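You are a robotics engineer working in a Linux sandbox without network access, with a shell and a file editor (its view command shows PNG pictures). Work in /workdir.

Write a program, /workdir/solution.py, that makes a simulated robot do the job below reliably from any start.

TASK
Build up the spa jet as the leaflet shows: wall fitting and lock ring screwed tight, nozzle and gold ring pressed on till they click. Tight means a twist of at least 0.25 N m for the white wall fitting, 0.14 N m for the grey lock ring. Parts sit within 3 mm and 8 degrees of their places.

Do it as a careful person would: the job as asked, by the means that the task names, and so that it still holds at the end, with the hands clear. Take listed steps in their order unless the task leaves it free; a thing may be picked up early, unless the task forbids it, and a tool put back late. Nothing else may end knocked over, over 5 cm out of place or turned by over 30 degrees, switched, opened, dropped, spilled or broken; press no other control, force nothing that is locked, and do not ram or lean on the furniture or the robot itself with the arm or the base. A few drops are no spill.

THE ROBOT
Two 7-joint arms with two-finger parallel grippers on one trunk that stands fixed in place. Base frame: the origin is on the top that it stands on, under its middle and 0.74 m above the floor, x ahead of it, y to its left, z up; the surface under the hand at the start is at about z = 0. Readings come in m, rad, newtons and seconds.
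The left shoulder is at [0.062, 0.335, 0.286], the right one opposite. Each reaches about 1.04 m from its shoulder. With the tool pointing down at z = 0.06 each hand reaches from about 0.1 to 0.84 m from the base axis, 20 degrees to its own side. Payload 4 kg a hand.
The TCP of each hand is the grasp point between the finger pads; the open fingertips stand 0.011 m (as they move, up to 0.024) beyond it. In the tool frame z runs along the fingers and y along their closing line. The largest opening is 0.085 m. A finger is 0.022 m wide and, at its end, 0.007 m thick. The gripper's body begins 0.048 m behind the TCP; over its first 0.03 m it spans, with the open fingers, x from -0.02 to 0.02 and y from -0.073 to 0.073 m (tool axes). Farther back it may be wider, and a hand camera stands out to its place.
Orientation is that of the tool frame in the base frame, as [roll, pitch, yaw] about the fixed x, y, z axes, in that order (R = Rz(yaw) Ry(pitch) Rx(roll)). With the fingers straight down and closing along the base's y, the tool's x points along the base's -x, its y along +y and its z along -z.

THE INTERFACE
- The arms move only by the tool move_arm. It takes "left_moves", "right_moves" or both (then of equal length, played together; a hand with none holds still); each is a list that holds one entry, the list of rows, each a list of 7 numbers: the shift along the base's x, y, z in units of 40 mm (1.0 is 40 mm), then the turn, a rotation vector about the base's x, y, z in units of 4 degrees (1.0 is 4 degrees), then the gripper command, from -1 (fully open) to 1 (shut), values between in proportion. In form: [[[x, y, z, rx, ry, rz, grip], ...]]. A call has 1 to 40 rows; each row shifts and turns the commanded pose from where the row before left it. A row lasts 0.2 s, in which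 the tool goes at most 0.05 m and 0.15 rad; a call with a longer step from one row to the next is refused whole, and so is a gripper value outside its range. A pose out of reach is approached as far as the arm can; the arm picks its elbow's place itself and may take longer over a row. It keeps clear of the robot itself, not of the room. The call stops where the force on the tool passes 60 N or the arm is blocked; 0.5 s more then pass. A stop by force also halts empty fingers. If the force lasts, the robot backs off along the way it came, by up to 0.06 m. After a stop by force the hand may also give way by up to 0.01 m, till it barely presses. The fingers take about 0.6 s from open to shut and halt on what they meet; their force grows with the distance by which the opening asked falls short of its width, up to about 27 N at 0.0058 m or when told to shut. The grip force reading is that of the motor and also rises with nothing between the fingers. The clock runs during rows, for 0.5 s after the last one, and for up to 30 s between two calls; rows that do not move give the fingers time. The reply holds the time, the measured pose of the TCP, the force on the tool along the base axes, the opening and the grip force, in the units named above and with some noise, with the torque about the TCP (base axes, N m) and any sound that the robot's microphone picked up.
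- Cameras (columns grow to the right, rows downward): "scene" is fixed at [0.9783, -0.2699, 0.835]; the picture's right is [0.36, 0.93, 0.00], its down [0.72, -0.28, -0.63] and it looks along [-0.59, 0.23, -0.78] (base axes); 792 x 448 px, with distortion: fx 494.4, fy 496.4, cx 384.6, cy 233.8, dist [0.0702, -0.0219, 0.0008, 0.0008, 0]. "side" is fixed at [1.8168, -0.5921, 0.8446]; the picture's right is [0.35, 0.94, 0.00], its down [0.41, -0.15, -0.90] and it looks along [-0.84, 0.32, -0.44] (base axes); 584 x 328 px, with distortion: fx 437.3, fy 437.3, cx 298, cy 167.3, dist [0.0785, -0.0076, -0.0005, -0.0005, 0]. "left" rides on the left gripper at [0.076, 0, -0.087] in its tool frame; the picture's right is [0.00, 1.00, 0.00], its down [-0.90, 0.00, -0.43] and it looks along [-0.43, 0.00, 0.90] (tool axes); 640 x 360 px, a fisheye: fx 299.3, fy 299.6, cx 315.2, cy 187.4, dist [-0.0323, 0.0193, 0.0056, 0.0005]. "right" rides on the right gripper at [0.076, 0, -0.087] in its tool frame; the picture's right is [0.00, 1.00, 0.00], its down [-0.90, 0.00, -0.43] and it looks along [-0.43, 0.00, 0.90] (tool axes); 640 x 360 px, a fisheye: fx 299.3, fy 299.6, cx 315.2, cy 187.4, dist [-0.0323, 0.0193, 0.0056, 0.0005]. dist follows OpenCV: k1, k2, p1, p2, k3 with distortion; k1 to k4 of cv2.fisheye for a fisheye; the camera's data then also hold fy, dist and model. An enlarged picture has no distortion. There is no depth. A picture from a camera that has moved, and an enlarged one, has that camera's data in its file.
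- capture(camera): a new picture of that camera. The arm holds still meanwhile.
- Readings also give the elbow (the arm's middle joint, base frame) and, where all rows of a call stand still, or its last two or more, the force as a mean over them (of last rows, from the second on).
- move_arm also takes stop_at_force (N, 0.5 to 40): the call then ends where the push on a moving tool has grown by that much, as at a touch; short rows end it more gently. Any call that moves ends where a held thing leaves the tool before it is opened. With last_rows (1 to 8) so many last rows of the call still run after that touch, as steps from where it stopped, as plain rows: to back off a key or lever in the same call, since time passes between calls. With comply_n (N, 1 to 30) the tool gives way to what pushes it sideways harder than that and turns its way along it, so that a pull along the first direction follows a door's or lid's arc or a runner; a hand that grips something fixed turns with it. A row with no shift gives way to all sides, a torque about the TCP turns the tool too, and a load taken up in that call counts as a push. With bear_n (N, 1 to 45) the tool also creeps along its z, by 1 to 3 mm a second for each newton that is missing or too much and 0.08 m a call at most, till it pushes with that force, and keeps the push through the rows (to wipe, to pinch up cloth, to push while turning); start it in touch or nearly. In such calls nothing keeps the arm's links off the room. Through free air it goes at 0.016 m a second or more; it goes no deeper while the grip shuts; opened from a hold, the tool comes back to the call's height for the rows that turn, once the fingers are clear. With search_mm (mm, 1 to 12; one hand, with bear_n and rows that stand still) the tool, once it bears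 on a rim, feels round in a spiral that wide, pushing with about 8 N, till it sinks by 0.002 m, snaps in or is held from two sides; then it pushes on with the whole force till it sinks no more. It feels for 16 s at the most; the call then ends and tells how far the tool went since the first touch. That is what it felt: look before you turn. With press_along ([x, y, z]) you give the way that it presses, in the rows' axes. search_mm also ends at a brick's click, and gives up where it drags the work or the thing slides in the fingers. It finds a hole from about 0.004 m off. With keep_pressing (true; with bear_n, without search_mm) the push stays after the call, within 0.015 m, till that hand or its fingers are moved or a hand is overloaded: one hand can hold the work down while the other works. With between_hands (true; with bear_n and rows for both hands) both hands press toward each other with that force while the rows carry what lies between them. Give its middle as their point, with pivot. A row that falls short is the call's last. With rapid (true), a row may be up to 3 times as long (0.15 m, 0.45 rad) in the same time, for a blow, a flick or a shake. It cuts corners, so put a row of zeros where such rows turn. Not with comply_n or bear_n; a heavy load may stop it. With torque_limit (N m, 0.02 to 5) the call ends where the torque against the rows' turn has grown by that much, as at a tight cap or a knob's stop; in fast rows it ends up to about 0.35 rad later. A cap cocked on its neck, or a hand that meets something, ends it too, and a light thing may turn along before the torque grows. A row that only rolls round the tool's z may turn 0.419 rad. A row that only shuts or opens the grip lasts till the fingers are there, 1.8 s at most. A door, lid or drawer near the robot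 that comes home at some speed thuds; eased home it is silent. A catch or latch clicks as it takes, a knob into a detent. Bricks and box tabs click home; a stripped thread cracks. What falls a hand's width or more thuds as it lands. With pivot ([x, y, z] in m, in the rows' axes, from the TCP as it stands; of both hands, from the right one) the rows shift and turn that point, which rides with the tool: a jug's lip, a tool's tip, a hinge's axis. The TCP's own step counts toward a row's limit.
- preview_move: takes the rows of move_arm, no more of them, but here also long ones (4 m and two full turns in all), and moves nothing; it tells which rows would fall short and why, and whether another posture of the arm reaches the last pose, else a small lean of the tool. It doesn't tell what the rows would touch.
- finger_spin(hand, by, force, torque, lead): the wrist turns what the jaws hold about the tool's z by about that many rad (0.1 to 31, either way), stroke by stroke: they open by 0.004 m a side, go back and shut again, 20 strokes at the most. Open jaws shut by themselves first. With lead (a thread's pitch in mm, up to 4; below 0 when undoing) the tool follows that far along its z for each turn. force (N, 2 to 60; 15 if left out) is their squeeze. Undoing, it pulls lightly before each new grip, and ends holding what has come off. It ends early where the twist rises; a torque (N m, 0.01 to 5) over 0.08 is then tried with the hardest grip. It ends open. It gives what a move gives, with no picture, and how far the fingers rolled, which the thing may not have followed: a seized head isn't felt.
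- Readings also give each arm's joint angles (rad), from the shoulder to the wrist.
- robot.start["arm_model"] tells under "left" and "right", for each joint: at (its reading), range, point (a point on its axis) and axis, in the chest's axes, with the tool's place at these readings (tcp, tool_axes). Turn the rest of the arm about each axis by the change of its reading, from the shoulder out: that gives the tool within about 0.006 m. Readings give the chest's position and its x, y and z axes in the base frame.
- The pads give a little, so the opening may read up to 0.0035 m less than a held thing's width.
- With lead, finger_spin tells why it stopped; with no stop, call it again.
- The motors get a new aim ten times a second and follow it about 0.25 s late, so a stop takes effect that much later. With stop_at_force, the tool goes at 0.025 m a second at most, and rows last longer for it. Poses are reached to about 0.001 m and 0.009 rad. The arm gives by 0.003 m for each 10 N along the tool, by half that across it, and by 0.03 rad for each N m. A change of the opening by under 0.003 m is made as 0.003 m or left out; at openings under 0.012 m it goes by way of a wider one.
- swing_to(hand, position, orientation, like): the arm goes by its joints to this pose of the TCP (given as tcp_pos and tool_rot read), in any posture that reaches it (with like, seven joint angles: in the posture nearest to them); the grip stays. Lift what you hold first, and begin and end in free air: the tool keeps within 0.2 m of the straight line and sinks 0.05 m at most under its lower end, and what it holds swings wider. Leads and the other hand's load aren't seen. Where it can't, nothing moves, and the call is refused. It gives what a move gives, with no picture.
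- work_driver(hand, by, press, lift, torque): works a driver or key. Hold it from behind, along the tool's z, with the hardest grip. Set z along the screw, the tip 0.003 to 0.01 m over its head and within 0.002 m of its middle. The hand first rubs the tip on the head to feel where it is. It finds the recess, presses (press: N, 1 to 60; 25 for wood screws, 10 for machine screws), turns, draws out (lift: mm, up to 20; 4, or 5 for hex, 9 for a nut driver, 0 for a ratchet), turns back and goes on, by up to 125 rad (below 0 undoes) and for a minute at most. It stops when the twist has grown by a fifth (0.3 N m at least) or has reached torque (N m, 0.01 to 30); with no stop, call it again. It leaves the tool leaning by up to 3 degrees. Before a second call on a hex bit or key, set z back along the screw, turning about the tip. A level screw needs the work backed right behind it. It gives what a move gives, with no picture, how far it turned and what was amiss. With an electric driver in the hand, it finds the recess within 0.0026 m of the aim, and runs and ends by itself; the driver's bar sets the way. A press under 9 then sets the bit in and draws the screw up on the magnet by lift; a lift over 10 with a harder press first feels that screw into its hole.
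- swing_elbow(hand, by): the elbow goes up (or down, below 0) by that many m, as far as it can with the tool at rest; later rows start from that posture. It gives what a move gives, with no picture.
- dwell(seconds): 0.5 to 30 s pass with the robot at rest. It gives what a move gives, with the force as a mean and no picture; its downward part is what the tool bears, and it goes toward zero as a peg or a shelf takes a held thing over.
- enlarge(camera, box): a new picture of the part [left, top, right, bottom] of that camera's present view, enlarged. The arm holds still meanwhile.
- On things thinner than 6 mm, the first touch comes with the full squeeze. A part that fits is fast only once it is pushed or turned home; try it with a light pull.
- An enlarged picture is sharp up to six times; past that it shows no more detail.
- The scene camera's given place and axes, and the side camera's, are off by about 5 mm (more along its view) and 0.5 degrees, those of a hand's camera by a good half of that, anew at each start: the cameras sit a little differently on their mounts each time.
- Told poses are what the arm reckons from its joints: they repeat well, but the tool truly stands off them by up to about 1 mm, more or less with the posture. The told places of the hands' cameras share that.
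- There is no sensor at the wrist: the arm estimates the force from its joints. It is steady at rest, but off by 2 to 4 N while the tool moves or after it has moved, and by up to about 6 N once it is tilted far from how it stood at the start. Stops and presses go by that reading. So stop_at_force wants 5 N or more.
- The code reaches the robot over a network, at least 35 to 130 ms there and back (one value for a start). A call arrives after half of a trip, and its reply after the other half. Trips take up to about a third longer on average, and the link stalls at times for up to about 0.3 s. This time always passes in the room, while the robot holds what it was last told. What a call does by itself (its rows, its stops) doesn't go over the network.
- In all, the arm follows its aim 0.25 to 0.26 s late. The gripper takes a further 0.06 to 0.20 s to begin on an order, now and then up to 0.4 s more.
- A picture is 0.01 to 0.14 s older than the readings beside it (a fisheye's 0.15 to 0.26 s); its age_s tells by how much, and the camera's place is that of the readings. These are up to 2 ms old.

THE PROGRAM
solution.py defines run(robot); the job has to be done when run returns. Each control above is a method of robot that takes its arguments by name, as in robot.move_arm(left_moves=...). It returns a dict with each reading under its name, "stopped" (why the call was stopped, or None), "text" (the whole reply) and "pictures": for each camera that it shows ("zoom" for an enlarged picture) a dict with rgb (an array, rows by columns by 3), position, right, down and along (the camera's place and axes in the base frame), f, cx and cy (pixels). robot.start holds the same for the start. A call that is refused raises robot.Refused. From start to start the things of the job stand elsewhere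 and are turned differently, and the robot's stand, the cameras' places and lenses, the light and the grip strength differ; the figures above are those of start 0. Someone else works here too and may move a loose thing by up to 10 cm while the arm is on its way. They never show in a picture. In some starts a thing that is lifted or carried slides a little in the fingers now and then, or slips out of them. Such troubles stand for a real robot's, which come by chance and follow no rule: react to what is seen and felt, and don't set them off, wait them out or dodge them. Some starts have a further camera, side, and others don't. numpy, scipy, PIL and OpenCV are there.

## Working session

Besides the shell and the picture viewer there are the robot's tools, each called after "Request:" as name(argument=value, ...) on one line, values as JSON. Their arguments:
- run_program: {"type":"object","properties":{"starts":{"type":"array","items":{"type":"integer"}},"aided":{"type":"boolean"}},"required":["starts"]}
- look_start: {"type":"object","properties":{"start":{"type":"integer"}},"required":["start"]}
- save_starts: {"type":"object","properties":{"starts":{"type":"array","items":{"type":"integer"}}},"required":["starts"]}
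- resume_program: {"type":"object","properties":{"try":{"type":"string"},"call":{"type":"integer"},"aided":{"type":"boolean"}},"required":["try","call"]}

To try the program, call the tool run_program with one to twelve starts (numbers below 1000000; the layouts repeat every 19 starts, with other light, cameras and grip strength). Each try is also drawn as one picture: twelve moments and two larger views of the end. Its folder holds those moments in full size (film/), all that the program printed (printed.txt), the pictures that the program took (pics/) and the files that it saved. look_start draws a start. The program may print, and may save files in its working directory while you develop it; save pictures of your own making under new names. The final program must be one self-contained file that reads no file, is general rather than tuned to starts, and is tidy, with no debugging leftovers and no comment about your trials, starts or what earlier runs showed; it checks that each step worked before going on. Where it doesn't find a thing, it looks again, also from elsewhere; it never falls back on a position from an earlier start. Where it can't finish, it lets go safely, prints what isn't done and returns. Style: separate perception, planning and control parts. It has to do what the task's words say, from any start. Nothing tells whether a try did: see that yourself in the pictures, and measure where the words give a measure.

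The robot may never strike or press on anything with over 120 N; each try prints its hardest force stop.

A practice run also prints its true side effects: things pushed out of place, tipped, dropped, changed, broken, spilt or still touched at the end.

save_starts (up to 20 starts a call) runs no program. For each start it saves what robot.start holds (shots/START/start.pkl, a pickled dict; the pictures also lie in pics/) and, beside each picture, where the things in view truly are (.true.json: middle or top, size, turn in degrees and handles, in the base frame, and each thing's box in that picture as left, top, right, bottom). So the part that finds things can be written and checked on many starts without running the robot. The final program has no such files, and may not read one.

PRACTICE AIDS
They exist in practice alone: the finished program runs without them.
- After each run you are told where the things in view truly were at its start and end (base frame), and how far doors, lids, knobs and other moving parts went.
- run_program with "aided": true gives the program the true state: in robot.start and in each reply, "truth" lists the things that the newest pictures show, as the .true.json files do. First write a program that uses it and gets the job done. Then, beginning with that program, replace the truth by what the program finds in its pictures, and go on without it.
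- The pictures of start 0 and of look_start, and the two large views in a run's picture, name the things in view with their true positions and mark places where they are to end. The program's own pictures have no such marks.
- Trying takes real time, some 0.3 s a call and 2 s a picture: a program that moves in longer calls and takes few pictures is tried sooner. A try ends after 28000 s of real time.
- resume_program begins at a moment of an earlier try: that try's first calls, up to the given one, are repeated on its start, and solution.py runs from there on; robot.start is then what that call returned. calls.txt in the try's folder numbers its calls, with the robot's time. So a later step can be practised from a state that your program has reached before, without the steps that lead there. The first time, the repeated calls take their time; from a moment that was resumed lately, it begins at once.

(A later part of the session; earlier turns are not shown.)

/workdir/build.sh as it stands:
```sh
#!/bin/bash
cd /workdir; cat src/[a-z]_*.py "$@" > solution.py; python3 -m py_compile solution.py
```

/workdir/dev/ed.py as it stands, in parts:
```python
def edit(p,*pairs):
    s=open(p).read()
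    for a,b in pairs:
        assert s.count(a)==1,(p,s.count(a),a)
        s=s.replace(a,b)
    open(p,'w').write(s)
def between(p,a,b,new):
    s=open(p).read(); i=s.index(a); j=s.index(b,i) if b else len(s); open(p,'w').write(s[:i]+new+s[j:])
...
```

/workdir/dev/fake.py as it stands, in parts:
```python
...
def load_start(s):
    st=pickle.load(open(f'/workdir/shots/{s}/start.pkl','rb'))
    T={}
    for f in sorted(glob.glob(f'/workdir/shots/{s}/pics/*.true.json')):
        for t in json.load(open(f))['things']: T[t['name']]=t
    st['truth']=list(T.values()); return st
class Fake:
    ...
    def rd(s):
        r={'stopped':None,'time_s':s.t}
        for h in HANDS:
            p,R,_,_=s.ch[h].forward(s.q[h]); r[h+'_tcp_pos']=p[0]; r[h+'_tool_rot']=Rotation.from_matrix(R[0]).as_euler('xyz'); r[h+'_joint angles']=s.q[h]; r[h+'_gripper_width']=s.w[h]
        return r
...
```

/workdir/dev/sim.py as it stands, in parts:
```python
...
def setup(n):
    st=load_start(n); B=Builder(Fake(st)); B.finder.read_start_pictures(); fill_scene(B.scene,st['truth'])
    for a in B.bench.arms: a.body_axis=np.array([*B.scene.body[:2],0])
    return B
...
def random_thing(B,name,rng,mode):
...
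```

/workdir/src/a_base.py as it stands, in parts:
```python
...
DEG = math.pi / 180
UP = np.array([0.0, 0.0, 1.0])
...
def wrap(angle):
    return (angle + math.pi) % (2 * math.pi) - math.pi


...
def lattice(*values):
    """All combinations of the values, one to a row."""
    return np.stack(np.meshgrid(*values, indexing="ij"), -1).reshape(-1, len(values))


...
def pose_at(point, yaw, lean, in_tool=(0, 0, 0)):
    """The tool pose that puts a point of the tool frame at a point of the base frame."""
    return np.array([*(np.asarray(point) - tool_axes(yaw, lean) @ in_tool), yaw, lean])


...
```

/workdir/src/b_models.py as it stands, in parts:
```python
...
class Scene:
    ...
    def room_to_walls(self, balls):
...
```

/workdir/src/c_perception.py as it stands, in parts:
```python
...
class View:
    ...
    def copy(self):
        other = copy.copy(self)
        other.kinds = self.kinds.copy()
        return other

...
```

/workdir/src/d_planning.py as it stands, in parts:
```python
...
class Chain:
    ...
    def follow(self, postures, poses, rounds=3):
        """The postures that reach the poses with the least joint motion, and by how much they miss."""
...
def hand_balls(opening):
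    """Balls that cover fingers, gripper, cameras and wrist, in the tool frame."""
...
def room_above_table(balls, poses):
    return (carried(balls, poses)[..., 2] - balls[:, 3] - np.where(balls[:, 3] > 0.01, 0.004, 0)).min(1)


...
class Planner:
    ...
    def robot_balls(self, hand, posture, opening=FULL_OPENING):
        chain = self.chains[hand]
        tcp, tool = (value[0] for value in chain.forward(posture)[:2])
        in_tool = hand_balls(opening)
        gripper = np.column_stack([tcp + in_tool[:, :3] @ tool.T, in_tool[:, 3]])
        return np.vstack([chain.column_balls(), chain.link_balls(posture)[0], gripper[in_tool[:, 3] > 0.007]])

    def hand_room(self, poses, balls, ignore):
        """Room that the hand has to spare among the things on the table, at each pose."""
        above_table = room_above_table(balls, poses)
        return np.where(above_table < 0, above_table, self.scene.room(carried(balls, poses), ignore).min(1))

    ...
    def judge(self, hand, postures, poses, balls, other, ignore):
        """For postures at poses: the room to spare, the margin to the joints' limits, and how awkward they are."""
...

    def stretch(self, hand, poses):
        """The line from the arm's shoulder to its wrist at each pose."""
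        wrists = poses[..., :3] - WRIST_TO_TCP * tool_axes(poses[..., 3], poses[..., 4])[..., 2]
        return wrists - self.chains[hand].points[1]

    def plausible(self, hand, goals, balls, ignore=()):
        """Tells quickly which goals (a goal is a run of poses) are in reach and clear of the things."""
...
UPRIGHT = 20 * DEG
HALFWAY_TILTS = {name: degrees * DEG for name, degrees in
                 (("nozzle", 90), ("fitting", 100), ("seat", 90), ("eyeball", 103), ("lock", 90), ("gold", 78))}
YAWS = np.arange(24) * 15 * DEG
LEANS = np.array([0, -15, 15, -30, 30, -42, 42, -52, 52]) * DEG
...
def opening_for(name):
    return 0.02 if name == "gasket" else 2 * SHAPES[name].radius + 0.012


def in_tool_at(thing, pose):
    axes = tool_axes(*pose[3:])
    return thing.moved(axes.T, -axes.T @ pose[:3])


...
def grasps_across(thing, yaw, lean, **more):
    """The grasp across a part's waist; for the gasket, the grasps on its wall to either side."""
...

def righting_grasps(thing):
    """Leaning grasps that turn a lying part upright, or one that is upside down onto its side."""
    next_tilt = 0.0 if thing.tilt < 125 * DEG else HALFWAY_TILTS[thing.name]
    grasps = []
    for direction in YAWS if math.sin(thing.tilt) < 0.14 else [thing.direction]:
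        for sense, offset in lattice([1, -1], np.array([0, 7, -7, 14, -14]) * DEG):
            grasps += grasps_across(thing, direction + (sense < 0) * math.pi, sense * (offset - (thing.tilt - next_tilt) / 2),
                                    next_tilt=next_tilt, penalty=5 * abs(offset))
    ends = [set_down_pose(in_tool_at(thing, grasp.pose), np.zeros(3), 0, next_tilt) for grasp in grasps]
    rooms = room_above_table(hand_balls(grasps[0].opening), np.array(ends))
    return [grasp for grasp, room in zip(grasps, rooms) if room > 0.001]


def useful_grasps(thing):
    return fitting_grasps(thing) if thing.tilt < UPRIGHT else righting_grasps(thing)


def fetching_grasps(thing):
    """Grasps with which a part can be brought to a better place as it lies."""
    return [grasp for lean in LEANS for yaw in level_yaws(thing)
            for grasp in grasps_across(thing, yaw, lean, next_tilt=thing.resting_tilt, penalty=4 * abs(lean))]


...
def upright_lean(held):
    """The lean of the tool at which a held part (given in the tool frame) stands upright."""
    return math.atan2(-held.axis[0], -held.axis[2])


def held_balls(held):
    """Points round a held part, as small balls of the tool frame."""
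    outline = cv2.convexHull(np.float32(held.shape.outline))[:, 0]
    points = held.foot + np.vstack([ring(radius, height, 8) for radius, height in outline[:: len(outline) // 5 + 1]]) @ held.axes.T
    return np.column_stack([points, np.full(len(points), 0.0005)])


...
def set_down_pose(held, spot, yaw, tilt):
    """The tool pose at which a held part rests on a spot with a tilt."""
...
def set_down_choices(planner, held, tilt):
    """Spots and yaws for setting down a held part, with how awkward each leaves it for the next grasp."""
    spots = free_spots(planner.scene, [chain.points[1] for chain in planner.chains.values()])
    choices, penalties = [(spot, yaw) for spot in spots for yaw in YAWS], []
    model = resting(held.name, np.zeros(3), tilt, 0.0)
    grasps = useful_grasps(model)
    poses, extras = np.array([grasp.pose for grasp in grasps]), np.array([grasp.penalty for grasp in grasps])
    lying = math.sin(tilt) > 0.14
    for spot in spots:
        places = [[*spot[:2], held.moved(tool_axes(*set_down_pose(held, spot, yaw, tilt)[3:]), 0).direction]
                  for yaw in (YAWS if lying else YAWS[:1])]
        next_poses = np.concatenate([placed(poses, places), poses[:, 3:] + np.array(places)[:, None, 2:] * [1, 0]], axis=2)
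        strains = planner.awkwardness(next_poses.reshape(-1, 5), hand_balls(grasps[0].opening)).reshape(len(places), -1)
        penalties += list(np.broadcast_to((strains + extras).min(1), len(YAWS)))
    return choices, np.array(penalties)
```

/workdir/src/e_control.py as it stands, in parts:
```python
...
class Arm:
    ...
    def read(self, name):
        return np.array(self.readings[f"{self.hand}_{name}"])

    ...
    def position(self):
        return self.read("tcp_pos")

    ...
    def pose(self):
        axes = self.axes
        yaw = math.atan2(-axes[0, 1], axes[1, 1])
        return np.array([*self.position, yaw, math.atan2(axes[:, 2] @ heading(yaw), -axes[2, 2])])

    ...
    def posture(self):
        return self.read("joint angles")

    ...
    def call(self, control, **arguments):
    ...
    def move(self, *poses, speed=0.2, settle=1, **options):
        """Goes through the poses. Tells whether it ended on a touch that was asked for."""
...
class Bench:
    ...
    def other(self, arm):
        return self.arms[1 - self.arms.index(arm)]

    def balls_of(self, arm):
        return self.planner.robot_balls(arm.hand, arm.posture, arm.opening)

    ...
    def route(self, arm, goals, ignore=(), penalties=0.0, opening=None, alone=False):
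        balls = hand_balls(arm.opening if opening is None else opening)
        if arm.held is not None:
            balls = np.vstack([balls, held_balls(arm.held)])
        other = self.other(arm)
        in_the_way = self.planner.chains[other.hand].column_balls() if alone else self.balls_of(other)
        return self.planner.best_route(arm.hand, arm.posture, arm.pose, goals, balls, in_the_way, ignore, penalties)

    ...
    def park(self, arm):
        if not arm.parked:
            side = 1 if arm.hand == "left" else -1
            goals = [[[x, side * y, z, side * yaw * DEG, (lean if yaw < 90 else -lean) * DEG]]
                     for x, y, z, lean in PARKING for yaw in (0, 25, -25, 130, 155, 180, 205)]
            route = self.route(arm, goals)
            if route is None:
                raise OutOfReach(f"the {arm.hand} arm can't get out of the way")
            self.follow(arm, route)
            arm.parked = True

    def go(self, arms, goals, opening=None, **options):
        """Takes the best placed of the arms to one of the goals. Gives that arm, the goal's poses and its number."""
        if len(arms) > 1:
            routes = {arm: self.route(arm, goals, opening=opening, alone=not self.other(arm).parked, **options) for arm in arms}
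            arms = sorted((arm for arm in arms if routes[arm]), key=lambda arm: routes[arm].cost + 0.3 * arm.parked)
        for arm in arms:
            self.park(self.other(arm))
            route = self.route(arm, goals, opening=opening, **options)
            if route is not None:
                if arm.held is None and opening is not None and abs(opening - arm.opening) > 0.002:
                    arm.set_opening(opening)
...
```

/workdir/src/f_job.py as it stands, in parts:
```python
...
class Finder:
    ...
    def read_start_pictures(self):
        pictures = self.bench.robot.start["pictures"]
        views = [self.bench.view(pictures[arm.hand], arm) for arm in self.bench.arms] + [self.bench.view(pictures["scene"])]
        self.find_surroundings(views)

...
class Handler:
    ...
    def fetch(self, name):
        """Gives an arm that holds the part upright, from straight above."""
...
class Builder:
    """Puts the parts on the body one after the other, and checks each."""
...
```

```bash
cd /workdir && cat dev/hook.py dev/rep.sh dev/sim.py dev/base.py dev/ed.py dev/show.py
```

```text
# ---- dev hook: logging only
import pickle,time,traceback,functools
_L=open('log.txt','w'); _S=dict(t=0,truth={},n=0,calls=0,depth=0); _PICS=[]
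_N={'black gasket':'gasket','red ball seat':'seat','silver eyeball':'eyeball','blue nozzle':'nozzle','white wall fitting':'fitting','grey lock ring':'lock','gold face ring':'gold'}
def _log(*a): print(f"{_S['t']:6.1f} #{_S['calls']}",*a,file=_L,flush=True)
def _mm(v): return '['+' '.join(f'{x*1e3:.1f}' for x in v)+']'
def _th(t):
    if t is None: return 'None'
    T=_S['truth'].get(t.name); s=f"{t.name} foot{_mm(t.foot)} tilt{t.tilt/DEG:.1f}"
    return s+(f" err{_mm(t.middle-T['centre'])} ttilt{T['tilt']}" if T else '')
class _R:
    def __init__(s,r): s._r=r; s.start=r.start; s.Refused=r.Refused
    def __getattr__(s,k):
        f=getattr(s._r,k)
        def g(**a):
            r=f(**a); _S['calls']+=1; _S['t']=r.get('time_s',_S['t'])
            if k in('capture','enlarge'): _S['truth']={_N.get(t['name']):t for t in r.get('truth',[])}
            ex={x:v for x,v in r.items() if not x.startswith(('left_','right_','chest')) and x not in('text','truth','pictures','time_s','stopped','arm_model','taken') and 'joints allow' not in x and not x.startswith('stopped') and k not in('capture','enlarge')}
            opt={x:round(v,2) for x,v in a.items() if x in('bear_n','search_mm','torque','by') or x=='stop_at_force' and v>10}
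            if ex or opt or (r.get('stopped') and 'changed by as much' not in r['stopped']):
                h='left' if 'left_moves' in a or a.get('hand')=='left' else 'right'
                _log('    ',k,opt,'p',_mm(r[h+'_tcp_pos']),'F',r.get(h+'_contact_force'),'w',r[h+'_gripper_width'],('touch' if 'changed by as much' in (r.get('stopped') or '') else r.get('stopped') or '')[:140],ex)
            return r
        return g
def _wrap(cls,name,after=None,before=None):
    f=getattr(cls,name)
    @functools.wraps(f)
    def g(self,*a,**k):
        if before: _log(name,before(self,*a,**k))
        try: r=f(self,*a,**k)
        except Trouble as e:
            if not hasattr(e,'seen'): e.seen=1; _log('  !!',name,type(e).__name__,e)
            raise
        if after: _log(' ',name,after(self,r,*a,**k))
        return r
    setattr(cls,name,g)
def _keep(g,r,tag):
    import os
    os.makedirs('g',exist_ok=True)
    if not hasattr(g,'_id'): _S['n']+=1; g._id=_S['n']; cv2.imwrite(f"g/{g._id}.jpg",g.view.rgb[...,::-1],[1,95])
    v=g.view; _PICS.append(dict(id=g._id,t=_S['t'],eye=v.eye,axes=v.axes,focal=v.focal,centre=v.centre,jaws=(g.jaws.tcp,g.jaws.axes,g.jaws.opening),others=[(o.name,o.foot,o.axis) for o in g.others],thing=(r[0].name,r[0].foot,r[0].axis),q=r[1],tag=tag)); return f"g{g._id}/{len(_PICS)-1}"
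_in=[0]
_m0=Gauge.measure; _s0=Gauge.settle
def _measure(self,*a,**k):
    _in[0]+=1; r=_m0(self,*a,**k); _in[0]-=1; tag=_keep(self,r,'m')
    if r[0].name!='body' or r[1]<0.7: _log('   measure',tag,_th(r[0]),f'q{r[1]:.2f}')
    return r
def _settle(self,*a,**k):
    r=_s0(self,*a,**k)
    if not _in[0]:
        import sys; c=sys._getframe(1).f_code.co_name
        tag=_keep(self,r,'s')
        if c!='<genexpr>': _log('   settle',tag,_th(r[0]),f'q{r[1]:.2f}','moved',_mm(r[0].foot-a[0].foot))
    return r
_c0=Gauge.choose
def _choose(self,*a,**k):
    _in[0]+=1; r=_c0(self,*a,**k); _in[0]-=1; tag=_keep(self,r,'c')
    _log(f'   choose{len(a[0])}',tag,_th(r[0]),f'q{r[1]:.2f}','moved',_mm(r[0].foot-a[0][0].foot))
    return r
Gauge.measure=_measure; Gauge.choose=_choose
_wrap(Finder,'survey',lambda s,r:f"body{np.round(s.scene.body,3)} "+' '.join(n+_mm(t.middle[:2]) for n,t in s.scene.things.items()))
_wrap(Finder,'overview',lambda s,r:len(r))
_wrap(Finder,'calibrate',lambda s,r,a:f"{a.hand} {_mm(a.mount)} {_mm(a.body_axis)}")
_wrap(Finder,'hover',lambda s,r,p,d,y:f"{r.hand} {_mm(p[:2])} {d} yaw{r.pose[3]/DEG:.0f} lean{r.pose[4]/DEG:.0f}")
_wrap(Finder,'locate'); _wrap(Bench,'park'); _wrap(Arm,'move'); _wrap(Handler,'confirm')
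_wrap(Handler,'pick',lambda s,r,t:f"{r[0].hand} yaw{r[1].pose[3]/DEG:.0f} lean{r[1].pose[4]/DEG:.0f} w{r[0].opening*1e3:.1f} held{_mm(r[0].held.foot)} lean_up{upright_lean(r[0].held)/DEG:.1f}")
_wrap(Handler,'set_down',lambda s,r,a,t=0:f"{_mm(a.position)} yaw{a.pose[3]/DEG:.0f} lean{a.pose[4]/DEG:.0f}")
_wrap(Arm,'feel_down',lambda s,r,*a,**k:f"touch={r} "+(f"foot{_mm(s.in_base(s.held).foot)}" if s.held else f"tips{(s.position[2]-fingertip_reach(s.opening))*1e3:.1f}"))
_wrap(Builder,'add',None,lambda s,n:'=========== '+n)
_wrap(Builder,'insert',lambda s,r,a:f"axis{_mm(r)}")
_wrap(Builder,'look_on_body',lambda s,r,*a,**k:f"{r[0].hand} {_th(r[1])}")
for _n in('centre','press','screw','align'): _wrap(Builder,_n)
_wrap(Handler,'grip'); _wrap(Arm,'check_hold')
_run=run
def run(robot):
    try: _run(_R(robot))
    except Exception: _log('CRASH',traceback.format_exc()[-700:]); print('CRASH')
    _log('END'); pickle.dump(_PICS,open('fits.pkl','wb'))
#!/bin/bash
# compact report of a run
for d in /workdir/runs/$1_start*; do echo "== $(basename $d) $(tail -1 $d/log.txt)"; grep -E '!!|CRASH|out of reach|stopped in|heard.: .(t|c)' $d/log.txt | cut -c1-${2:-150} | head -${3:-12}; done
"""offline planning test: python3 dev/sim.py mode first last"""
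exec(open('/workdir/dev/base.py').read())
class FG:
    def measure(s,g,*a,**k): return g[0],0.95
    def choose(s,g,*a,**k): return g[0],0.95
Arm.gauge=lambda s,*a,**k: FG()
Arm.enlarged=None
EV=[]
def _locate(s,name):
    t=s.scene.things[name]; s.hover(t.middle,0.075,[]); return t
Finder.locate=_locate
def _grip(s,arm,thing,pose,width):
    arm.move(pose); arm.set_opening(width); arm.held,arm.held_quality=arm.in_tool(thing),0.9
    EV.append(f"{arm.hand[0]}{pose[4]/DEG:.0f}{'e' if abs(arm.held.axis[1])>0.7 else ''}")
Handler.grip=_grip
_lg=Handler.let_go_below
def _let(s,arm):
    n=arm.held.name; _lg(s,arm); t=s.scene.things[n]; s.scene.things[n]=resting(n,t.middle,t.resting_tilt if not(n=='gold' and t.tilt<85*DEG) else 0,t.direction); EV.append(f"->{t.middle[0]:.2f},{t.middle[1]:.2f}")
Handler.let_go_below=_let
Arm.feel_down=lambda s,d,f=5: s.move(shifted(s.pose,-max(0,d-0.009)*UP))
def setup(n):
    st=load_start(n); B=Builder(Fake(st)); B.finder.read_start_pictures(); fill_scene(B.scene,st['truth'])
    for a in B.bench.arms: a.body_axis=np.array([*B.scene.body[:2],0])
    return B
def carry(B,name):
    arm=B.handler.fetch(name); top=B.scene.stack_top
    B.bench.go([arm],[[pose_at(arm.body_axis+(top+gap)*UP,yaw,upright_lean(arm.held),arm.held.foot) for gap in (0.018,0.011)] for yaw in YAWS])
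    arm.set_opening(0.07); B.scene.stack.append(Thing(name,SEATS[name][0]*UP))
def random_thing(B,name,rng,mode):
    t=B.scene.things.pop(name); S=B.scene
    for _ in range(1000):
        if mode=='moved': p=t.middle+0.1*math.sqrt(rng.random())*heading(rng.uniform(0,7)); tilt=t.resting_tilt
        else:
            p=t.middle+rng.uniform(0.2,1.1)*(np.array([*S.body[:2],0])-t.middle)+rng.normal(0,0.03,3)
            tilt=rng.choice(SHAPES[name].tilts) if rng.random()<0.3 else {'nozzle':98*DEG,'eyeball':103*DEG}.get(name,0)
        n=resting(name,p,tilt,rng.uniform(0,7) if mode!='moved' else t.direction)
        b=held_balls(n)
        if S.room(b).min()>(0.004 if mode=='moved' else -0.003) and gap_to_balls(b,np.vstack([MAST_BALLS]+[c.column_balls() for c in B.bench.planner.chains.values()])).min()>0.005 and S.room(np.array([*n.middle,0.]))>0: break
    S.things[name]=n
if __name__=='__main__':
  mode=sys.argv[1]; seed=int(sys.argv[4]) if len(sys.argv)>4 else 0; bad=tot=0
  for n in range(int(sys.argv[2]),int(sys.argv[3])):
    B=setup(n); rng=np.random.default_rng(n+100*seed); t0=time.time(); out=[]
    for name in PARTS:
        EV.clear(); tot+=1
        if mode!='plain': random_thing(B,name,rng,mode)
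        t=B.scene.things[name]
        try: carry(B,name); out+=[f"{name}:{' '.join(EV)}"] if len(EV)>(3 if t.tilt>0.3 else 1) else []
        except Trouble as e:
            bad+=1; rel=(t.middle-[*B.scene.body[:2],0])@turn(B.scene.body[2]*UP)
            print(f"  FAIL {n} {name} at{np.round(t.middle[:2],3)} rel{np.round(rel[:2],3)} tilt{t.tilt/DEG:.0f} dir{wrap(t.direction-B.scene.body[2])/DEG:.0f} {EV} {e}")
            for a in B.bench.arms: a.set_opening(0.07)
            B.scene.things.pop(name,None); B.scene.stack.append(Thing(name,SEATS[name][0]*UP))
    if mode=='plain': print(n,f'{time.time()-t0:.0f}s',*out,flush=True)
  print(mode,'bad',bad,'of',tot)
import sys,glob,json,pickle,time
sys.path.insert(0,'/workdir')
exec(''.join(open(f).read() for f in sorted(glob.glob('/workdir/src/[a-z]_*.py'))))
exec(open('/workdir/dev/fake.py').read())
NAMES={'black gasket':'gasket','red ball seat':'seat','silver eyeball':'eyeball','blue nozzle':'nozzle','white wall fitting':'fitting','grey lock ring':'lock','gold face ring':'gold'}
def thing_from(t):
    n=NAMES[t['name']]; c=np.array(t['centre']); y=t['yaw']*DEG; tl=t['tilt']*DEG
    ax=np.array([math.cos(y)*math.sin(tl),math.sin(y)*math.sin(tl),math.cos(tl)])
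    return Thing(n,c-ax*SHAPES[n].height/2,ax)
def fill_scene(s,truth):
    T={t['name']:t for t in truth}
    b=T['jet parts block']; a=b['yaw']*DEG
    s.block=np.array([*b['centre'][:2],a+math.pi/2]); s.body=np.array([*(np.array(b['centre'])+0.19*heading(a))[:2],a])
    l=T['spa jet leaflet']; s.leaflet=np.array([*l['centre'][:2],l['yaw']*DEG+math.pi/2])
    s.wall=np.array([*(s.body[:2]+0.466*heading(a+math.pi/2)[:2]),a+math.pi/2])
    g=T.get('gasket rest',T['black gasket']); s.rest=np.array([*g['centre'][:2],g['yaw']*DEG])
    s.things={NAMES[n]:thing_from(t) for n,t in T.items() if n in NAMES}
def edit(p,*pairs):
    s=open(p).read()
    for a,b in pairs:
        assert s.count(a)==1,(p,s.count(a),a)
        s=s.replace(a,b)
    open(p,'w').write(s)
def between(p,a,b,new):
    s=open(p).read(); i=s.index(a); j=s.index(b,i) if b else len(s); open(p,'w').write(s[:i]+new+s[j:])
A,B,C,D,E,F=['/workdir/src/'+n for n in ('a_base.py','b_models.py','c_perception.py','d_planning.py','e_control.py','f_job.py')]
"""python3 dev/show.py RUN out.png fit... : overlays of saved fits"""
import sys,pickle,glob
sys.path.insert(0,'/workdir')
exec(''.join(open(f).read() for f in sorted(glob.glob('/workdir/src/[a-z]_*.py'))))
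exec(open('/workdir/dev/ov.py').read())
def load_fit(run,i):
    F=pickle.load(open(f'{run}/fits.pkl','rb'))[i]
    rgb=cv2.imread(f"{run}/g/{F['id']}.jpg")[...,::-1].copy()
    v=View(dict(rgb=rgb,position=F['eye'],right=F['axes'][:,0],down=F['axes'][:,1],along=F['axes'][:,2],f=F['focal'][0],fy=F['focal'][1],cx=F['centre'][0],cy=F['centre'][1]))
    return Gauge(v,Jaws(*F['jaws']),[Thing(*o) for o in F['others']]),Thing(*F['thing']),F
if __name__=='__main__':
    run=glob.glob(f'/workdir/runs/{sys.argv[1]}*')[0]; ims=[];labs=[]
    for a in sys.argv[3:]:
        full=a.endswith('f'); i=int(a.rstrip('f')); g,t,F=load_fit(run,i); im=overlay(g,[t],not full)
        if full: im=cv2.resize(im,None,fx=400/max(im.shape),fy=400/max(im.shape),interpolation=cv2.INTER_AREA)
        ims.append(im); labs.append(f"{i} {t.name} q{F['q']:.2f} t{F['t']}")
    mont(ims,sys.argv[2],min(4,len(ims)),1.0,labs)
```

```bash
cd /workdir && export OMP_NUM_THREADS=1 && (time python3 dev/sim.py moved 0 19 1 > /tmp/moved1.txt 2>&1 & time python3 dev/sim.py dropped 0 19 1 > /tmp/dropped1.txt 2>&1; wait); cat /tmp/moved1.txt /tmp/dropped1.txt
```

```text
moved bad 0 of 133
  FAIL 0 nozzle at[0.454 0.046] rel[0.004 0.062] tilt180 dir-60 [] the fingers can't get at the nozzle
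  FAIL 3 fitting at[0.379 0.064] rel[-0.114  0.045] tilt180 dir100 ['l-40', '->0.46,0.34', 'l0', '->0.14,-0.06', 'l0', '->0.14,-0.06', 'l0', '->0.14,-0.06', 'l0', '->0.14,-0.06'] the fitting won't stand upright within reach
  FAIL 4 nozzle at[ 0.599 -0.13 ] rel[ 0.099 -0.114] tilt98 dir-53 ['r-49', '->0.57,-0.26', 'r0'] there is no safe route
Traceback (most recent call last):
  File "/workdir/dev/sim.py", line 48, in <module>
    try: carry(B,name); out+=[f"{name}:{' '.join(EV)}"] if len(EV)>(3 if t.tilt>0.3 else 1) else []
         ~~~~~^^^^^^^^
  File "/workdir/dev/sim.py", line 26, in carry
    arm=B.handler.fetch(name); top=B.scene.stack_top
  File "<string>", line 1585, in fetch
  File "<string>", line 1667, in set_down
  File "<string>", line 1205, in set_down_choices
  File "<string>", line 394, in placed
IndexError: too many indices for array: array is 1-dimensional, but 2 were indexed
real	1m6.345s
user	1m5.229s
sys	0m0.209s

real	3m32.162s
user	3m30.140s
sys	0m0.627s
```

```bash
cd /workdir && cat > /tmp/e.py <<'EOF'
exec(open('/workdir/dev/ed.py').read())
edit(D,('''HALFWAY_TILTS = {name: degrees * DEG for name, degrees in
                 (("nozzle", 90), ("fitting", 100), ("seat", 90), ("eyeball", 103), ("lock", 90), ("gold", 78))}
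''','''# The tilts, in degrees, that a part can be set down with on its way to standing upright.
HALFWAY_TILTS = {"nozzle": [90], "gasket": [], "fitting": [53, 119], "seat": [90], "eyeball": [103], "lock": [90],
                 "gold": [78]}
'''))
between(D,'def righting_grasps','def useful_grasps','''def righting_grasps(thing):
    """Leaning grasps that turn a part upright, or part of the way there."""
    grasps, directions = [], YAWS if math.sin(thing.tilt) < 0.14 else [thing.direction]
    for next_tilt in np.array([0, *HALFWAY_TILTS[thing.name]]) * DEG:
        swing = thing.tilt - next_tilt
        if UPRIGHT <= swing < 125 * DEG:
            for direction, sense, offset in lattice(directions, [1, -1], np.array([0, 7, -7, 14, -14]) * DEG):
                grasps += grasps_across(thing, direction + (sense < 0) * math.pi, sense * (offset - swing / 2),
                                        next_tilt=next_tilt, penalty=5 * abs(offset) + 2 * next_tilt)
    ends = np.array([set_down_pose(in_tool_at(thing, grasp.pose), np.zeros(3), 0, grasp.next_tilt) for grasp in grasps])
    rooms = room_above_table(hand_balls(opening_for(thing.name)), ends.reshape(-1, 5))
    return [grasp for grasp, room in zip(grasps, rooms) if room > 0.001]


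''')
edit(D,('    grasps = useful_grasps(model)\n','    grasps = useful_grasps(model) or fetching_grasps(model)\n'))
EOF
python3 /tmp/e.py && cat > /tmp/t.py <<'EOF'
import sys; sys.argv=['x']
src=open('/workdir/dev/sim.py').read().split("if __name__")[0]
exec(src)
n=4
B=setup(n); rng=np.random.default_rng(n+100)
random_thing(B,'nozzle',rng,'dropped')
arm=B.handler.fetch('nozzle'); print(arm.hand,arm.pose,arm.posture,B.scene.body, B.bench.other(arm).parked)
top=B.scene.stack_top
goals=np.array([[pose_at(arm.body_axis+(top+gap)*UP,yaw,upright_lean(arm.held),arm.held.foot) for gap in (0.018,0.011)] for yaw in YAWS])
balls=np.vstack([hand_balls(arm.opening),held_balls(arm.held)])
P=B.bench.planner
print(P.plausible(arm.hand,goals,balls)); print(upright_lean(arm.held))
print(P.judge(arm.hand,arm.posture[None],arm.pose[None],balls,B.bench.balls_of(B.bench.other(arm)),()))
print(P.hand_room(goals[:,1],balls,()))
print(B.bench.route(arm,goals))
EOF
OMP_NUM_THREADS=1 python3 /tmp/t.py
```

```text
right [ 5.70000000e-01 -2.55000000e-01  8.36849891e-02 -2.61799388e-01
  2.36944404e-33] [ 2.68104209 -0.99878628  2.06970895  1.59116298  0.94550678  1.14485406
  2.03831657] [ 0.5   -0.016  0.   ] True
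[ True  True  True  True  True  True  True  True  True  True  True  True
  True  True  True  True  True  True  True  True  True  True  True  True]
4.440892098500626e-16
(array([0.10357456]), array([0.37328791]), array([0.]))
[0.0055 0.0055 0.0055 0.0055 0.0055 0.0055 0.0055 0.0055 0.0055 0.0055
 0.0055 0.0055 0.0055 0.0055 0.0055 0.0055 0.0055 0.0055 0.0055 0.0055
 0.0055 0.0055 0.0055 0.0055]
None
```

```bash
cd /workdir && cat dev/fake.py && cat > /tmp/t.py <<'EOF'
exec(open('/workdir/dev/base.py').read())
np.set_printoptions(precision=2,suppress=True,linewidth=200)
for n in list(range(21))+[28,35,38,39,47,54,1000,5001,77777,123456]:
    st=load_start(n); print(n,np.array(st['left_joint angles']),np.array(st['right_joint angles']))
EOF
python3 /tmp/t.py
```

```text
import pickle,json,glob,sys,time
def load_start(s):
    st=pickle.load(open(f'/workdir/shots/{s}/start.pkl','rb'))
    T={}
    for f in sorted(glob.glob(f'/workdir/shots/{s}/pics/*.true.json')):
        for t in json.load(open(f))['things']: T[t['name']]=t
    st['truth']=list(T.values()); return st
class Fake:
    class Refused(Exception): pass
    def __init__(s,start):
        s.start=start; s.ch={h:Chain(start,h) for h in HANDS}; s.q={h:np.array(start[h+'_joint angles']) for h in HANDS}; s.w={h:0.085 for h in HANDS}; s.t=0
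    def rd(s):
        r={'stopped':None,'time_s':s.t}
        for h in HANDS:
            p,R,_,_=s.ch[h].forward(s.q[h]); r[h+'_tcp_pos']=p[0]; r[h+'_tool_rot']=Rotation.from_matrix(R[0]).as_euler('xyz'); r[h+'_joint angles']=s.q[h]; r[h+'_gripper_width']=s.w[h]
        return r
    def move_arm(s,left_moves=None,right_moves=None,**k):
        for h,m in (('left',left_moves),('right',right_moves)):
            if m is None: continue
            p,R,_,_=s.ch[h].forward(s.q[h]); p=p[0]; R=R[0]
            for row in m[0]:
                p=p+0.04*np.array(row[:3]); R=turn(4*DEG*np.array(row[3:6]))@R
                yaw=math.atan2(-R[0,1],R[1,1]); pose=np.array([*p,yaw,math.atan2(R[:,2]@heading(yaw),-R[2,2])])
                s.q[h]=s.ch[h].follow(s.q[h][None],pose[None],5)[0][0]; s.w[h]=(1-row[6])/2*0.085; s.t+=0.2
        s.t+=0.7
        return s.rd()
0 [ 0.36  0.19 -0.36  1.53  0.07  1.44  2.42] [-0.62  0.57 -1.28  1.53  0.55  1.45  2.46]
1 [-0.91  0.58 -1.54  1.57  0.58  1.55  2.5 ] [ 0.23  0.42 -0.46  1.48  0.19  1.29  2.43]
2 [-0.53  0.33 -1.18  1.55  0.3   1.47  2.48] [-0.33  0.33 -1.    1.47  0.27  1.49  2.48]
3 [-0.22  0.29 -0.76  1.7   0.21  1.23  2.55] [ 0.28  0.15 -0.4   1.5   0.06  1.51  2.46]
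4 [ 0.48  0.22 -0.26  1.41  0.06  1.52  2.4 ] [ 1.94 -0.52  1.15  1.69  0.48  1.67  2.34]
5 [ 0.15  0.3  -0.43  1.45  0.13  1.42  2.55] [-0.35  0.52 -0.94  1.48  0.42  1.36  2.52]
6 [ 0.58  0.46  1.07  1.46 -0.4   1.46 -2.66] [ 0.41  0.19 -0.31  1.44  0.06  1.51  2.41]
7 [-0.18  0.09 -0.47  1.57  0.04  1.49  2.85] [ 0.13  0.38 -0.57  1.43  0.2   1.39  2.44]
8 [-0.27  0.16 -0.64  1.7   0.1   1.31  2.74] [ 0.13  0.35 -0.54  1.4   0.18  1.44  2.48]
9 [ 0.23  0.62 -0.53  1.05  0.3   1.54  2.46] [-0.77  0.7  -1.51  1.64  0.7   1.48  2.34]
10 [-0.25  0.22 -0.7   1.68  0.15  1.29  2.66] [ 0.19  0.42 -0.52  1.48  0.21  1.29  2.41]
11 [ 0.06  0.37 -0.58  1.57  0.21  1.27  2.47] [-0.68  0.32 -1.33  1.5   0.31  1.56  2.5 ]
12 [-0.13  0.21 -0.57  1.66  0.12  1.31  2.68] [-0.48  0.55 -1.18  1.41  0.51  1.51  2.47]
13 [-0.96  0.54 -1.48  1.66  0.54  1.44  2.56] [ 0.2   0.62 -0.52  1.17  0.3   1.42  2.46]
14 [ 0.32  0.39 -0.36  1.34  0.13  1.44  2.47] [-0.88  0.65 -1.59  1.61  0.65  1.55  2.41]
15 [-0.88  0.44 -1.38  1.47  0.43  1.58  2.66] [ 0.42  0.4  -0.27  1.14  0.1   1.61  2.48]
16 [ 0.11  0.34 -0.53  1.42  0.17  1.43  2.5 ] [-0.47  0.34 -1.08  1.69  0.31  1.29  2.47]
17 [ 0.39  0.4  -0.3   1.2   0.12  1.56  2.48] [-0.67  0.34 -1.34  1.48  0.33  1.58  2.48]
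18 [-0.12  0.2   0.5   1.55 -0.1   1.42 -2.52] [0.83 0.4  0.   1.39 0.   1.35 2.31]
19 [ 0.27  0.15 -0.41  1.49  0.06  1.52  2.46] [-0.73  0.61 -1.36  1.64  0.61  1.4   2.43]
20 [-0.6   0.33 -1.21  1.65  0.32  1.38  2.48] [ 0.61  0.29 -0.17  1.57  0.05  1.28  2.36]
28 [ 0.6   0.46 -0.08  1.02  0.04  1.67  2.48] [ 0.59  0.47  1.24  1.48 -0.44  1.5  -2.5 ]
35 [ 0.22  0.4  -0.45  1.5   0.18  1.29  2.45] [ 2.12 -0.48  1.33  1.65  0.47  1.61  2.34]
38 [ 0.11  0.33 -0.53  1.43  0.17  1.43  2.5 ] [-0.47  0.56 -1.17  1.41  0.51  1.5   2.46]
39 [-0.61  0.09 -0.88  1.69  0.07  1.4   2.86] [ 0.5   0.22 -0.24  1.4   0.05  1.53  2.4 ]
47 [ 0.45  0.68 -0.27  0.84  0.17  1.64  2.48] [-0.79  0.61 -1.49  1.55  0.61  1.54  2.43]
54 [ 0.11  0.33 -0.48  1.54  0.15  1.31  2.53] [-0.78  0.57 -1.45  1.51  0.57  1.56  2.48]
1000 [-0.01  0.28 -0.58  1.44  0.15  1.47  2.57] [-0.5   0.52 -1.15  1.42  0.47  1.5   2.51]
5001 [ 0.3   0.64 -0.45  1.03  0.27  1.52  2.46] [ 2.1  -0.46  1.32  1.62  0.45  1.64  2.37]
77777 [-0.85  0.64 -1.48  1.69  0.64  1.43  2.42] [-0.01  0.36 -0.69  1.47  0.23  1.39  2.45]
123456 [ 1.87 -0.45  1.18  1.7   0.41  1.62  2.44] [ 0.26  0.44 -0.46  1.44  0.19  1.31  2.41]
```

```bash
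cd /workdir && cat > dev/e10.py <<'EOF'

def run(robot):
    np.set_printoptions(precision=2,suppress=True,linewidth=200)
    B=Builder(robot); B.finder.read_start_pictures(); b=B.bench; L,R=b.arms
    b.park(L); ch=b.planner.chains['right']; q=R.posture; print(R.pose,q)
    for p in [(0.57,-0.255,0.2,-0.26,0),(0.55,-0.15,0.2,-0.26,0),(0.52,-0.05,0.2,-0.26,0),(0.5,0.05,0.2,-0.26,0),(0.5,0.13,0.2,-0.26,0),(0.5,0.2,0.2,-0.26,0),(0.5,0.0,0.2,-0.26,0),(0.5,-0.25,0.2,-0.26,0)]:
        p=np.array(p); a=R.pose; q=R.posture
        for s in np.linspace(0,1,12)[1:]: q=ch.follow(q[None],(a+s*(p-a))[None])[0][0]
        try: R.move(p)
        except Trouble as e: print(e)
        print(p[:3],'real',R.posture,'model',q)
EOF
./build.sh dev/e10.py
```

```text
(no output)
```

Request:
run_program(starts=[4], aided=true)

```text
start 4: the program ran to its end; ended at 15 s after 9 calls; force stops 0; side effects: none; picture: runs/023_start4/film.png
truly, at the start (base frame, m): black gasket middle [0.26, -0.188, 0.011], turned -26.0 degrees; red ball seat middle [0.871, -0.02, 0.009], turned 150.0 degrees; silver eyeball middle [0.395, -0.14, 0.021], turned 23.0 degrees; blue nozzle middle [0.582, -0.131, 0.009], turned -120.0 degrees; white wall fitting middle [0.213, 0.089, 0.018], turned -62.0 degrees; grey lock ring middle [0.699, -0.035, 0.015], turned 65.0 degrees; gold face ring middle [0.665, -0.149, 0.009], turned -166.0 degrees; spa jet leaflet middle [0.512, 0.264, 0.133], turned 9.0 degrees; jet parts block middle [0.31, -0.016, 0.008], turned 0.0 degrees; gasket rest middle [0.26, -0.188, 0.004], turned -26.0 degrees
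truly, at the end (base frame, m): black gasket middle [0.26, -0.188, 0.011], turned -26.0 degrees; red ball seat middle [0.871, -0.02, 0.009], turned 150.0 degrees; silver eyeball middle [0.395, -0.14, 0.021], turned 23.0 degrees; blue nozzle middle [0.582, -0.131, 0.009], turned -120.0 degrees; white wall fitting middle [0.213, 0.089, 0.018], turned -62.0 degrees; grey lock ring middle [0.699, -0.035, 0.015], turned 65.0 degrees; gold face ring middle [0.665, -0.149, 0.009], turned -166.0 degrees; gasket rest middle [0.26, -0.188, 0.004], turned -26.0 degrees; jet parts block middle [0.31, -0.016, 0.008], turned 0.0 degrees
[ 0.36 -0.29  0.38 -0.   -0.  ] [ 1.94 -0.52  1.15  1.69  0.48  1.67  2.34]
[ 0.57 -0.26  0.2 ] real [ 2.64 -0.88  1.91  1.45  0.83  1.4   2.13] model [ 2.65 -0.86  1.93  1.45  0.81  1.38  2.14]
[ 0.55 -0.15  0.2 ] real [ 2.87 -0.87  1.95  1.42  0.81  1.4   1.95] model [ 2.87 -0.87  1.94  1.42  0.81  1.39  1.95]
[ 0.52 -0.05  0.2 ] real [ 3.06 -1.    1.76  1.35  0.98  1.53  1.68] model [ 3.1  -0.88  1.98  1.35  0.8   1.4   1.79]
the right arm fell short
[0.5  0.05 0.2 ] real [ 3.06 -1.1   1.6   1.36  1.11  1.64  1.6 ] model [ 3.32 -1.04  1.82  1.16  0.99  1.57  1.61]
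the right arm fell short
[0.5  0.13 0.2 ] real [ 3.06 -1.1   1.6   1.36  1.11  1.64  1.6 ] model [ 3.55 -1.17  1.72  0.85  1.17  1.72  1.62]
the right arm fell short
[0.5 0.2 0.2] real [ 3.06 -1.1   1.6   1.36  1.11  1.64  1.6 ] model [ 3.83 -1.23  1.79  0.38  1.24  1.8   1.81]
the right arm fell short
[0.5 0.  0.2] real [ 3.06 -1.1   1.6   1.35  1.11  1.64  1.59] model [ 3.17 -1.1   1.62  1.3   1.11  1.64  1.54]
[ 0.5  -0.25  0.2 ] real [ 2.52 -1.1   1.43  1.7   1.08  1.63  1.75] model [ 2.53 -1.09  1.44  1.7   1.08  1.63  1.75]
```

```bash
cd /workdir && cat > dev/e10.py <<'EOF'

def run(robot):
    np.set_printoptions(precision=2,suppress=True,linewidth=200)
    B=Builder(robot); B.finder.read_start_pictures(); b=B.bench
    for a in b.arms:
        b.park(a); print(a.hand,a.pose,a.posture)
    for a in b.arms:
        q=a.posture
        if abs(q[0])>1.6:
            like=q.copy(); like[[0,2]]=wrap(like[[0,2]]+math.pi); like[1]*=-1
            try:
                r=a.call("swing_to",hand=a.hand,position=a.position.tolist(),orientation=a.read('tool_rot').tolist(),like=like.tolist()); print(r['time_s'],r['stopped'],r['text'][:200])
            except Trouble as e: print(e)
            print(a.hand,a.pose,a.posture)
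EOF
./build.sh dev/e10.py
```

```text
(no output)
```

Request:
run_program(starts=[4,123456], aided=true)

```text
start 4: the program ran to its end; ended at 16 s after 3 calls; force stops 0; side effects: none; picture: runs/024_start4/film.png
truly, at the start (base frame, m): black gasket middle [0.26, -0.188, 0.011], turned -26.0 degrees; red ball seat middle [0.871, -0.02, 0.009], turned 150.0 degrees; silver eyeball middle [0.395, -0.14, 0.021], turned 23.0 degrees; blue nozzle middle [0.582, -0.131, 0.009], turned -120.0 degrees; white wall fitting middle [0.213, 0.089, 0.018], turned -62.0 degrees; grey lock ring middle [0.699, -0.035, 0.015], turned 65.0 degrees; gold face ring middle [0.665, -0.149, 0.009], turned -166.0 degrees; spa jet leaflet middle [0.512, 0.264, 0.133], turned 9.0 degrees; jet parts block middle [0.31, -0.016, 0.008], turned 0.0 degrees; gasket rest middle [0.26, -0.188, 0.004], turned -26.0 degrees
truly, at the end (base frame, m): black gasket middle [0.26, -0.188, 0.011], turned -26.0 degrees; red ball seat middle [0.871, -0.02, 0.009], turned 150.0 degrees; silver eyeball middle [0.395, -0.14, 0.021], turned 23.0 degrees; blue nozzle middle [0.582, -0.131, 0.009], turned -120.0 degrees; white wall fitting middle [0.213, 0.089, 0.018], turned -62.0 degrees; grey lock ring middle [0.699, -0.035, 0.015], turned 65.0 degrees; gold face ring middle [0.665, -0.149, 0.009], turned -166.0 degrees
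left [0.52 0.3  0.72 0.44 1.13] [ 0.39 -0.05 -0.21  1.14  0.91  1.36  2.25]
right [ 0.52 -0.3   0.72  0.    1.13] [ 1.68 -0.44  0.64  1.29  1.13  1.35  2.43]
16.1 None time_s: 16.1
left_tcp_pos: [0.5197, 0.2997, 0.7196]
left_tool_rot: [-3.14, 1.131, -2.704]
left_contact_force: [0.9, -1.3, -3.2]
left_torque: [0.25, -0.73, 0.06]
left_gripper_width: 0.0851
left_gripper
right [ 0.52 -0.3   0.72 -0.    1.13] [-1.37  0.42 -2.39  1.25  1.13  1.33  2.44]

start 123456: the program ran to its end; ended at 8 s after 2 calls; force stops 0; side effects: none; picture: runs/024_start123456/film.png
truly, at the start (base frame, m): black gasket middle [0.247, 0.278, 0.011], turned -91.0 degrees; red ball seat middle [0.375, -0.389, 0.009], turned -44.0 degrees; silver eyeball middle [0.214, 0.08, 0.021], turned 15.0 degrees; blue nozzle middle [0.441, -0.089, 0.009], turned 139.0 degrees; white wall fitting middle [0.465, 0.229, 0.018], turned -148.0 degrees; grey lock ring middle [0.364, -0.264, 0.015], turned -6.0 degrees; gold face ring middle [0.253, -0.214, 0.009], turned -117.0 degrees; spa jet leaflet middle [0.619, -0.052, 0.133], turned -91.0 degrees; jet parts block middle [0.334, 0.14, 0.008], turned -90.0 degrees; gasket rest middle [0.247, 0.278, 0.004], turned -91.0 degrees
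truly, at the end (base frame, m): black gasket middle [0.247, 0.278, 0.011], turned -91.0 degrees; red ball seat middle [0.375, -0.389, 0.009], turned -44.0 degrees; silver eyeball middle [0.214, 0.08, 0.021], turned 15.0 degrees; blue nozzle middle [0.441, -0.089, 0.009], turned 139.0 degrees; white wall fitting middle [0.465, 0.229, 0.018], turned -148.0 degrees; grey lock ring middle [0.364, -0.264, 0.015], turned -6.0 degrees; gold face ring middle [0.253, -0.214, 0.009], turned -117.0 degrees
left [ 0.52  0.3   0.72 -0.    1.14] [ 1.58 -0.41  0.63  1.3   1.06  1.29  2.45]
right [ 0.42 -0.36  0.7  -0.44  0.87] [ 0.01 -0.2  -0.25  1.06  0.47  1.54  2.6 ]
```

```bash
cd /workdir && cat > /tmp/e.py <<'EOF'
exec(open('/workdir/dev/ed.py').read())
edit(D,('''    def stretch(self, hand, poses):''','''    def untwisted(self, hand, posture, pose):
        """A posture for the same pose with the shoulder's joints near their middles, or None if the way there isn't clear."""
        postures, misses = self.chains[hand].follow(posture[None] * [0, 0, 0, 1, 1, 1, 1], pose[None], 12)
        balls = np.vstack([self.robot_balls(hand, step) for step in np.linspace(posture, postures[0], 12)])
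        return postures[0] if misses[0] < 0.002 and self.scene.room_to_walls(balls).min() > 0 else None

    def stretch(self, hand, poses):'''))
edit(E,('''            self.follow(arm, route)
            arm.parked = True
''','''            self.follow(arm, route)
            self.untwist(arm)
            arm.parked = True

    def untwist(self, arm):
        """Gives a shoulder that has wound toward its limits its range back."""
        if np.abs(arm.posture[[0, 2]]).max() > 1.3:
            posture = self.planner.untwisted(arm.hand, arm.posture, arm.pose)
            if posture is not None:
                with contextlib.suppress(Trouble):
                    arm.call("swing_to", hand=arm.hand, position=arm.position.tolist(),
                             orientation=arm.read("tool_rot").tolist(), like=posture.tolist())
'''))
edit('/workdir/dev/fake.py',('''    def move_arm(''','''    def swing_to(s,hand,position,orientation,like):
        s.q[hand]=np.array(like); s.t+=5; return s.rd()
    def move_arm('''))
edit('/workdir/dev/sim.py',("    for a in B.bench.arms: a.body_axis=np.array([*B.scene.body[:2],0])\n","    for a in B.bench.arms: a.body_axis=np.array([*B.scene.body[:2],0]); B.bench.park(a)\n"))
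EOF
python3 /tmp/e.py; cat > dev/e10.py <<'EOF'

def run(robot):
    np.set_printoptions(precision=2,suppress=True,linewidth=200)
    B=Builder(robot); B.finder.read_start_pictures(); b=B.bench
    for a in b.arms:
        b.park(a); print(a.hand,a.pose,a.posture)
EOF
./build.sh dev/e10.py; export OMP_NUM_THREADS=1; (python3 dev/sim.py dropped 0 10 1 > /tmp/d1.txt 2>&1 & python3 dev/sim.py dropped 10 19 1 > /tmp/d2.txt 2>&1; wait); cat /tmp/d1.txt /tmp/d2.txt
```

```text
  FAIL 0 nozzle at[0.454 0.046] rel[0.004 0.062] tilt180 dir-60 [] the fingers can't get at the nozzle
  FAIL 6 nozzle at[0.346 0.018] rel[-0.018  0.062] tilt98 dir7 [] the fingers can't get at the nozzle
dropped bad 2 of 70
  FAIL 10 nozzle at[ 0.264 -0.093] rel[-0.057 -0.07 ] tilt98 dir-139 [] the fingers can't get at the nozzle
  FAIL 14 gold at[ 0.686 -0.154] rel[ 0.086 -0.138] tilt90 dir14 ['r0', '->0.53,-0.18', 'r0', '->0.53,-0.18', 'r0', '->0.53,-0.19', 'r0', '->0.53,-0.19', 'r0', '->0.53,-0.19'] the gold won't stand upright within reach
  FAIL 15 nozzle at[ 0.444 -0.098] rel[0.048 0.11 ] tilt180 dir-112 ['r0', '->0.56,-0.33', 'r0', '->0.56,-0.33', 'r0', '->0.56,-0.33', 'r0', '->0.56,-0.33', 'r0', '->0.56,-0.34'] the nozzle won't stand upright within reach
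  FAIL 15 eyeball at[0.348 0.095] rel[-0.145  0.014] tilt103 dir-96 [] the fingers can't get at the eyeball
dropped bad 4 of 63
```

Request:
run_program(starts=[123456], aided=true)

```text
start 123456: the program ran to its end; ended at 12 s after 3 calls; force stops 0; side effects: none; picture: runs/025_start123456/film.png
truly, at the start (base frame, m): black gasket middle [0.247, 0.278, 0.011], turned -91.0 degrees; red ball seat middle [0.375, -0.389, 0.009], turned -44.0 degrees; silver eyeball middle [0.214, 0.08, 0.021], turned 15.0 degrees; blue nozzle middle [0.441, -0.089, 0.009], turned 139.0 degrees; white wall fitting middle [0.465, 0.229, 0.018], turned -148.0 degrees; grey lock ring middle [0.364, -0.264, 0.015], turned -6.0 degrees; gold face ring middle [0.253, -0.214, 0.009], turned -117.0 degrees; spa jet leaflet middle [0.619, -0.052, 0.133], turned -91.0 degrees; jet parts block middle [0.334, 0.14, 0.008], turned -90.0 degrees; gasket rest middle [0.247, 0.278, 0.004], turned -91.0 degrees
truly, at the end (base frame, m): black gasket middle [0.247, 0.278, 0.011], turned -91.0 degrees; red ball seat middle [0.375, -0.389, 0.009], turned -44.0 degrees; silver eyeball middle [0.214, 0.08, 0.021], turned 15.0 degrees; blue nozzle middle [0.441, -0.089, 0.009], turned 139.0 degrees; white wall fitting middle [0.465, 0.229, 0.018], turned -148.0 degrees; grey lock ring middle [0.364, -0.264, 0.015], turned -6.0 degrees; gold face ring middle [0.253, -0.214, 0.009], turned -117.0 degrees
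left [0.52 0.3  0.72 0.   1.14] [ 0.45 -0.23  0.17  1.29  0.33  0.98  2.87]
right [ 0.42 -0.36  0.7  -0.43  0.87] [ 0.01 -0.2  -0.24  1.07  0.47  1.54  2.61]
```

```bash
cd /workdir && sed -i 's/"gold": \[78\]}/"gold": [60, 78]}/' src/d_planning.py && ./build.sh dev/hook.py
```

```text
(no output)
```

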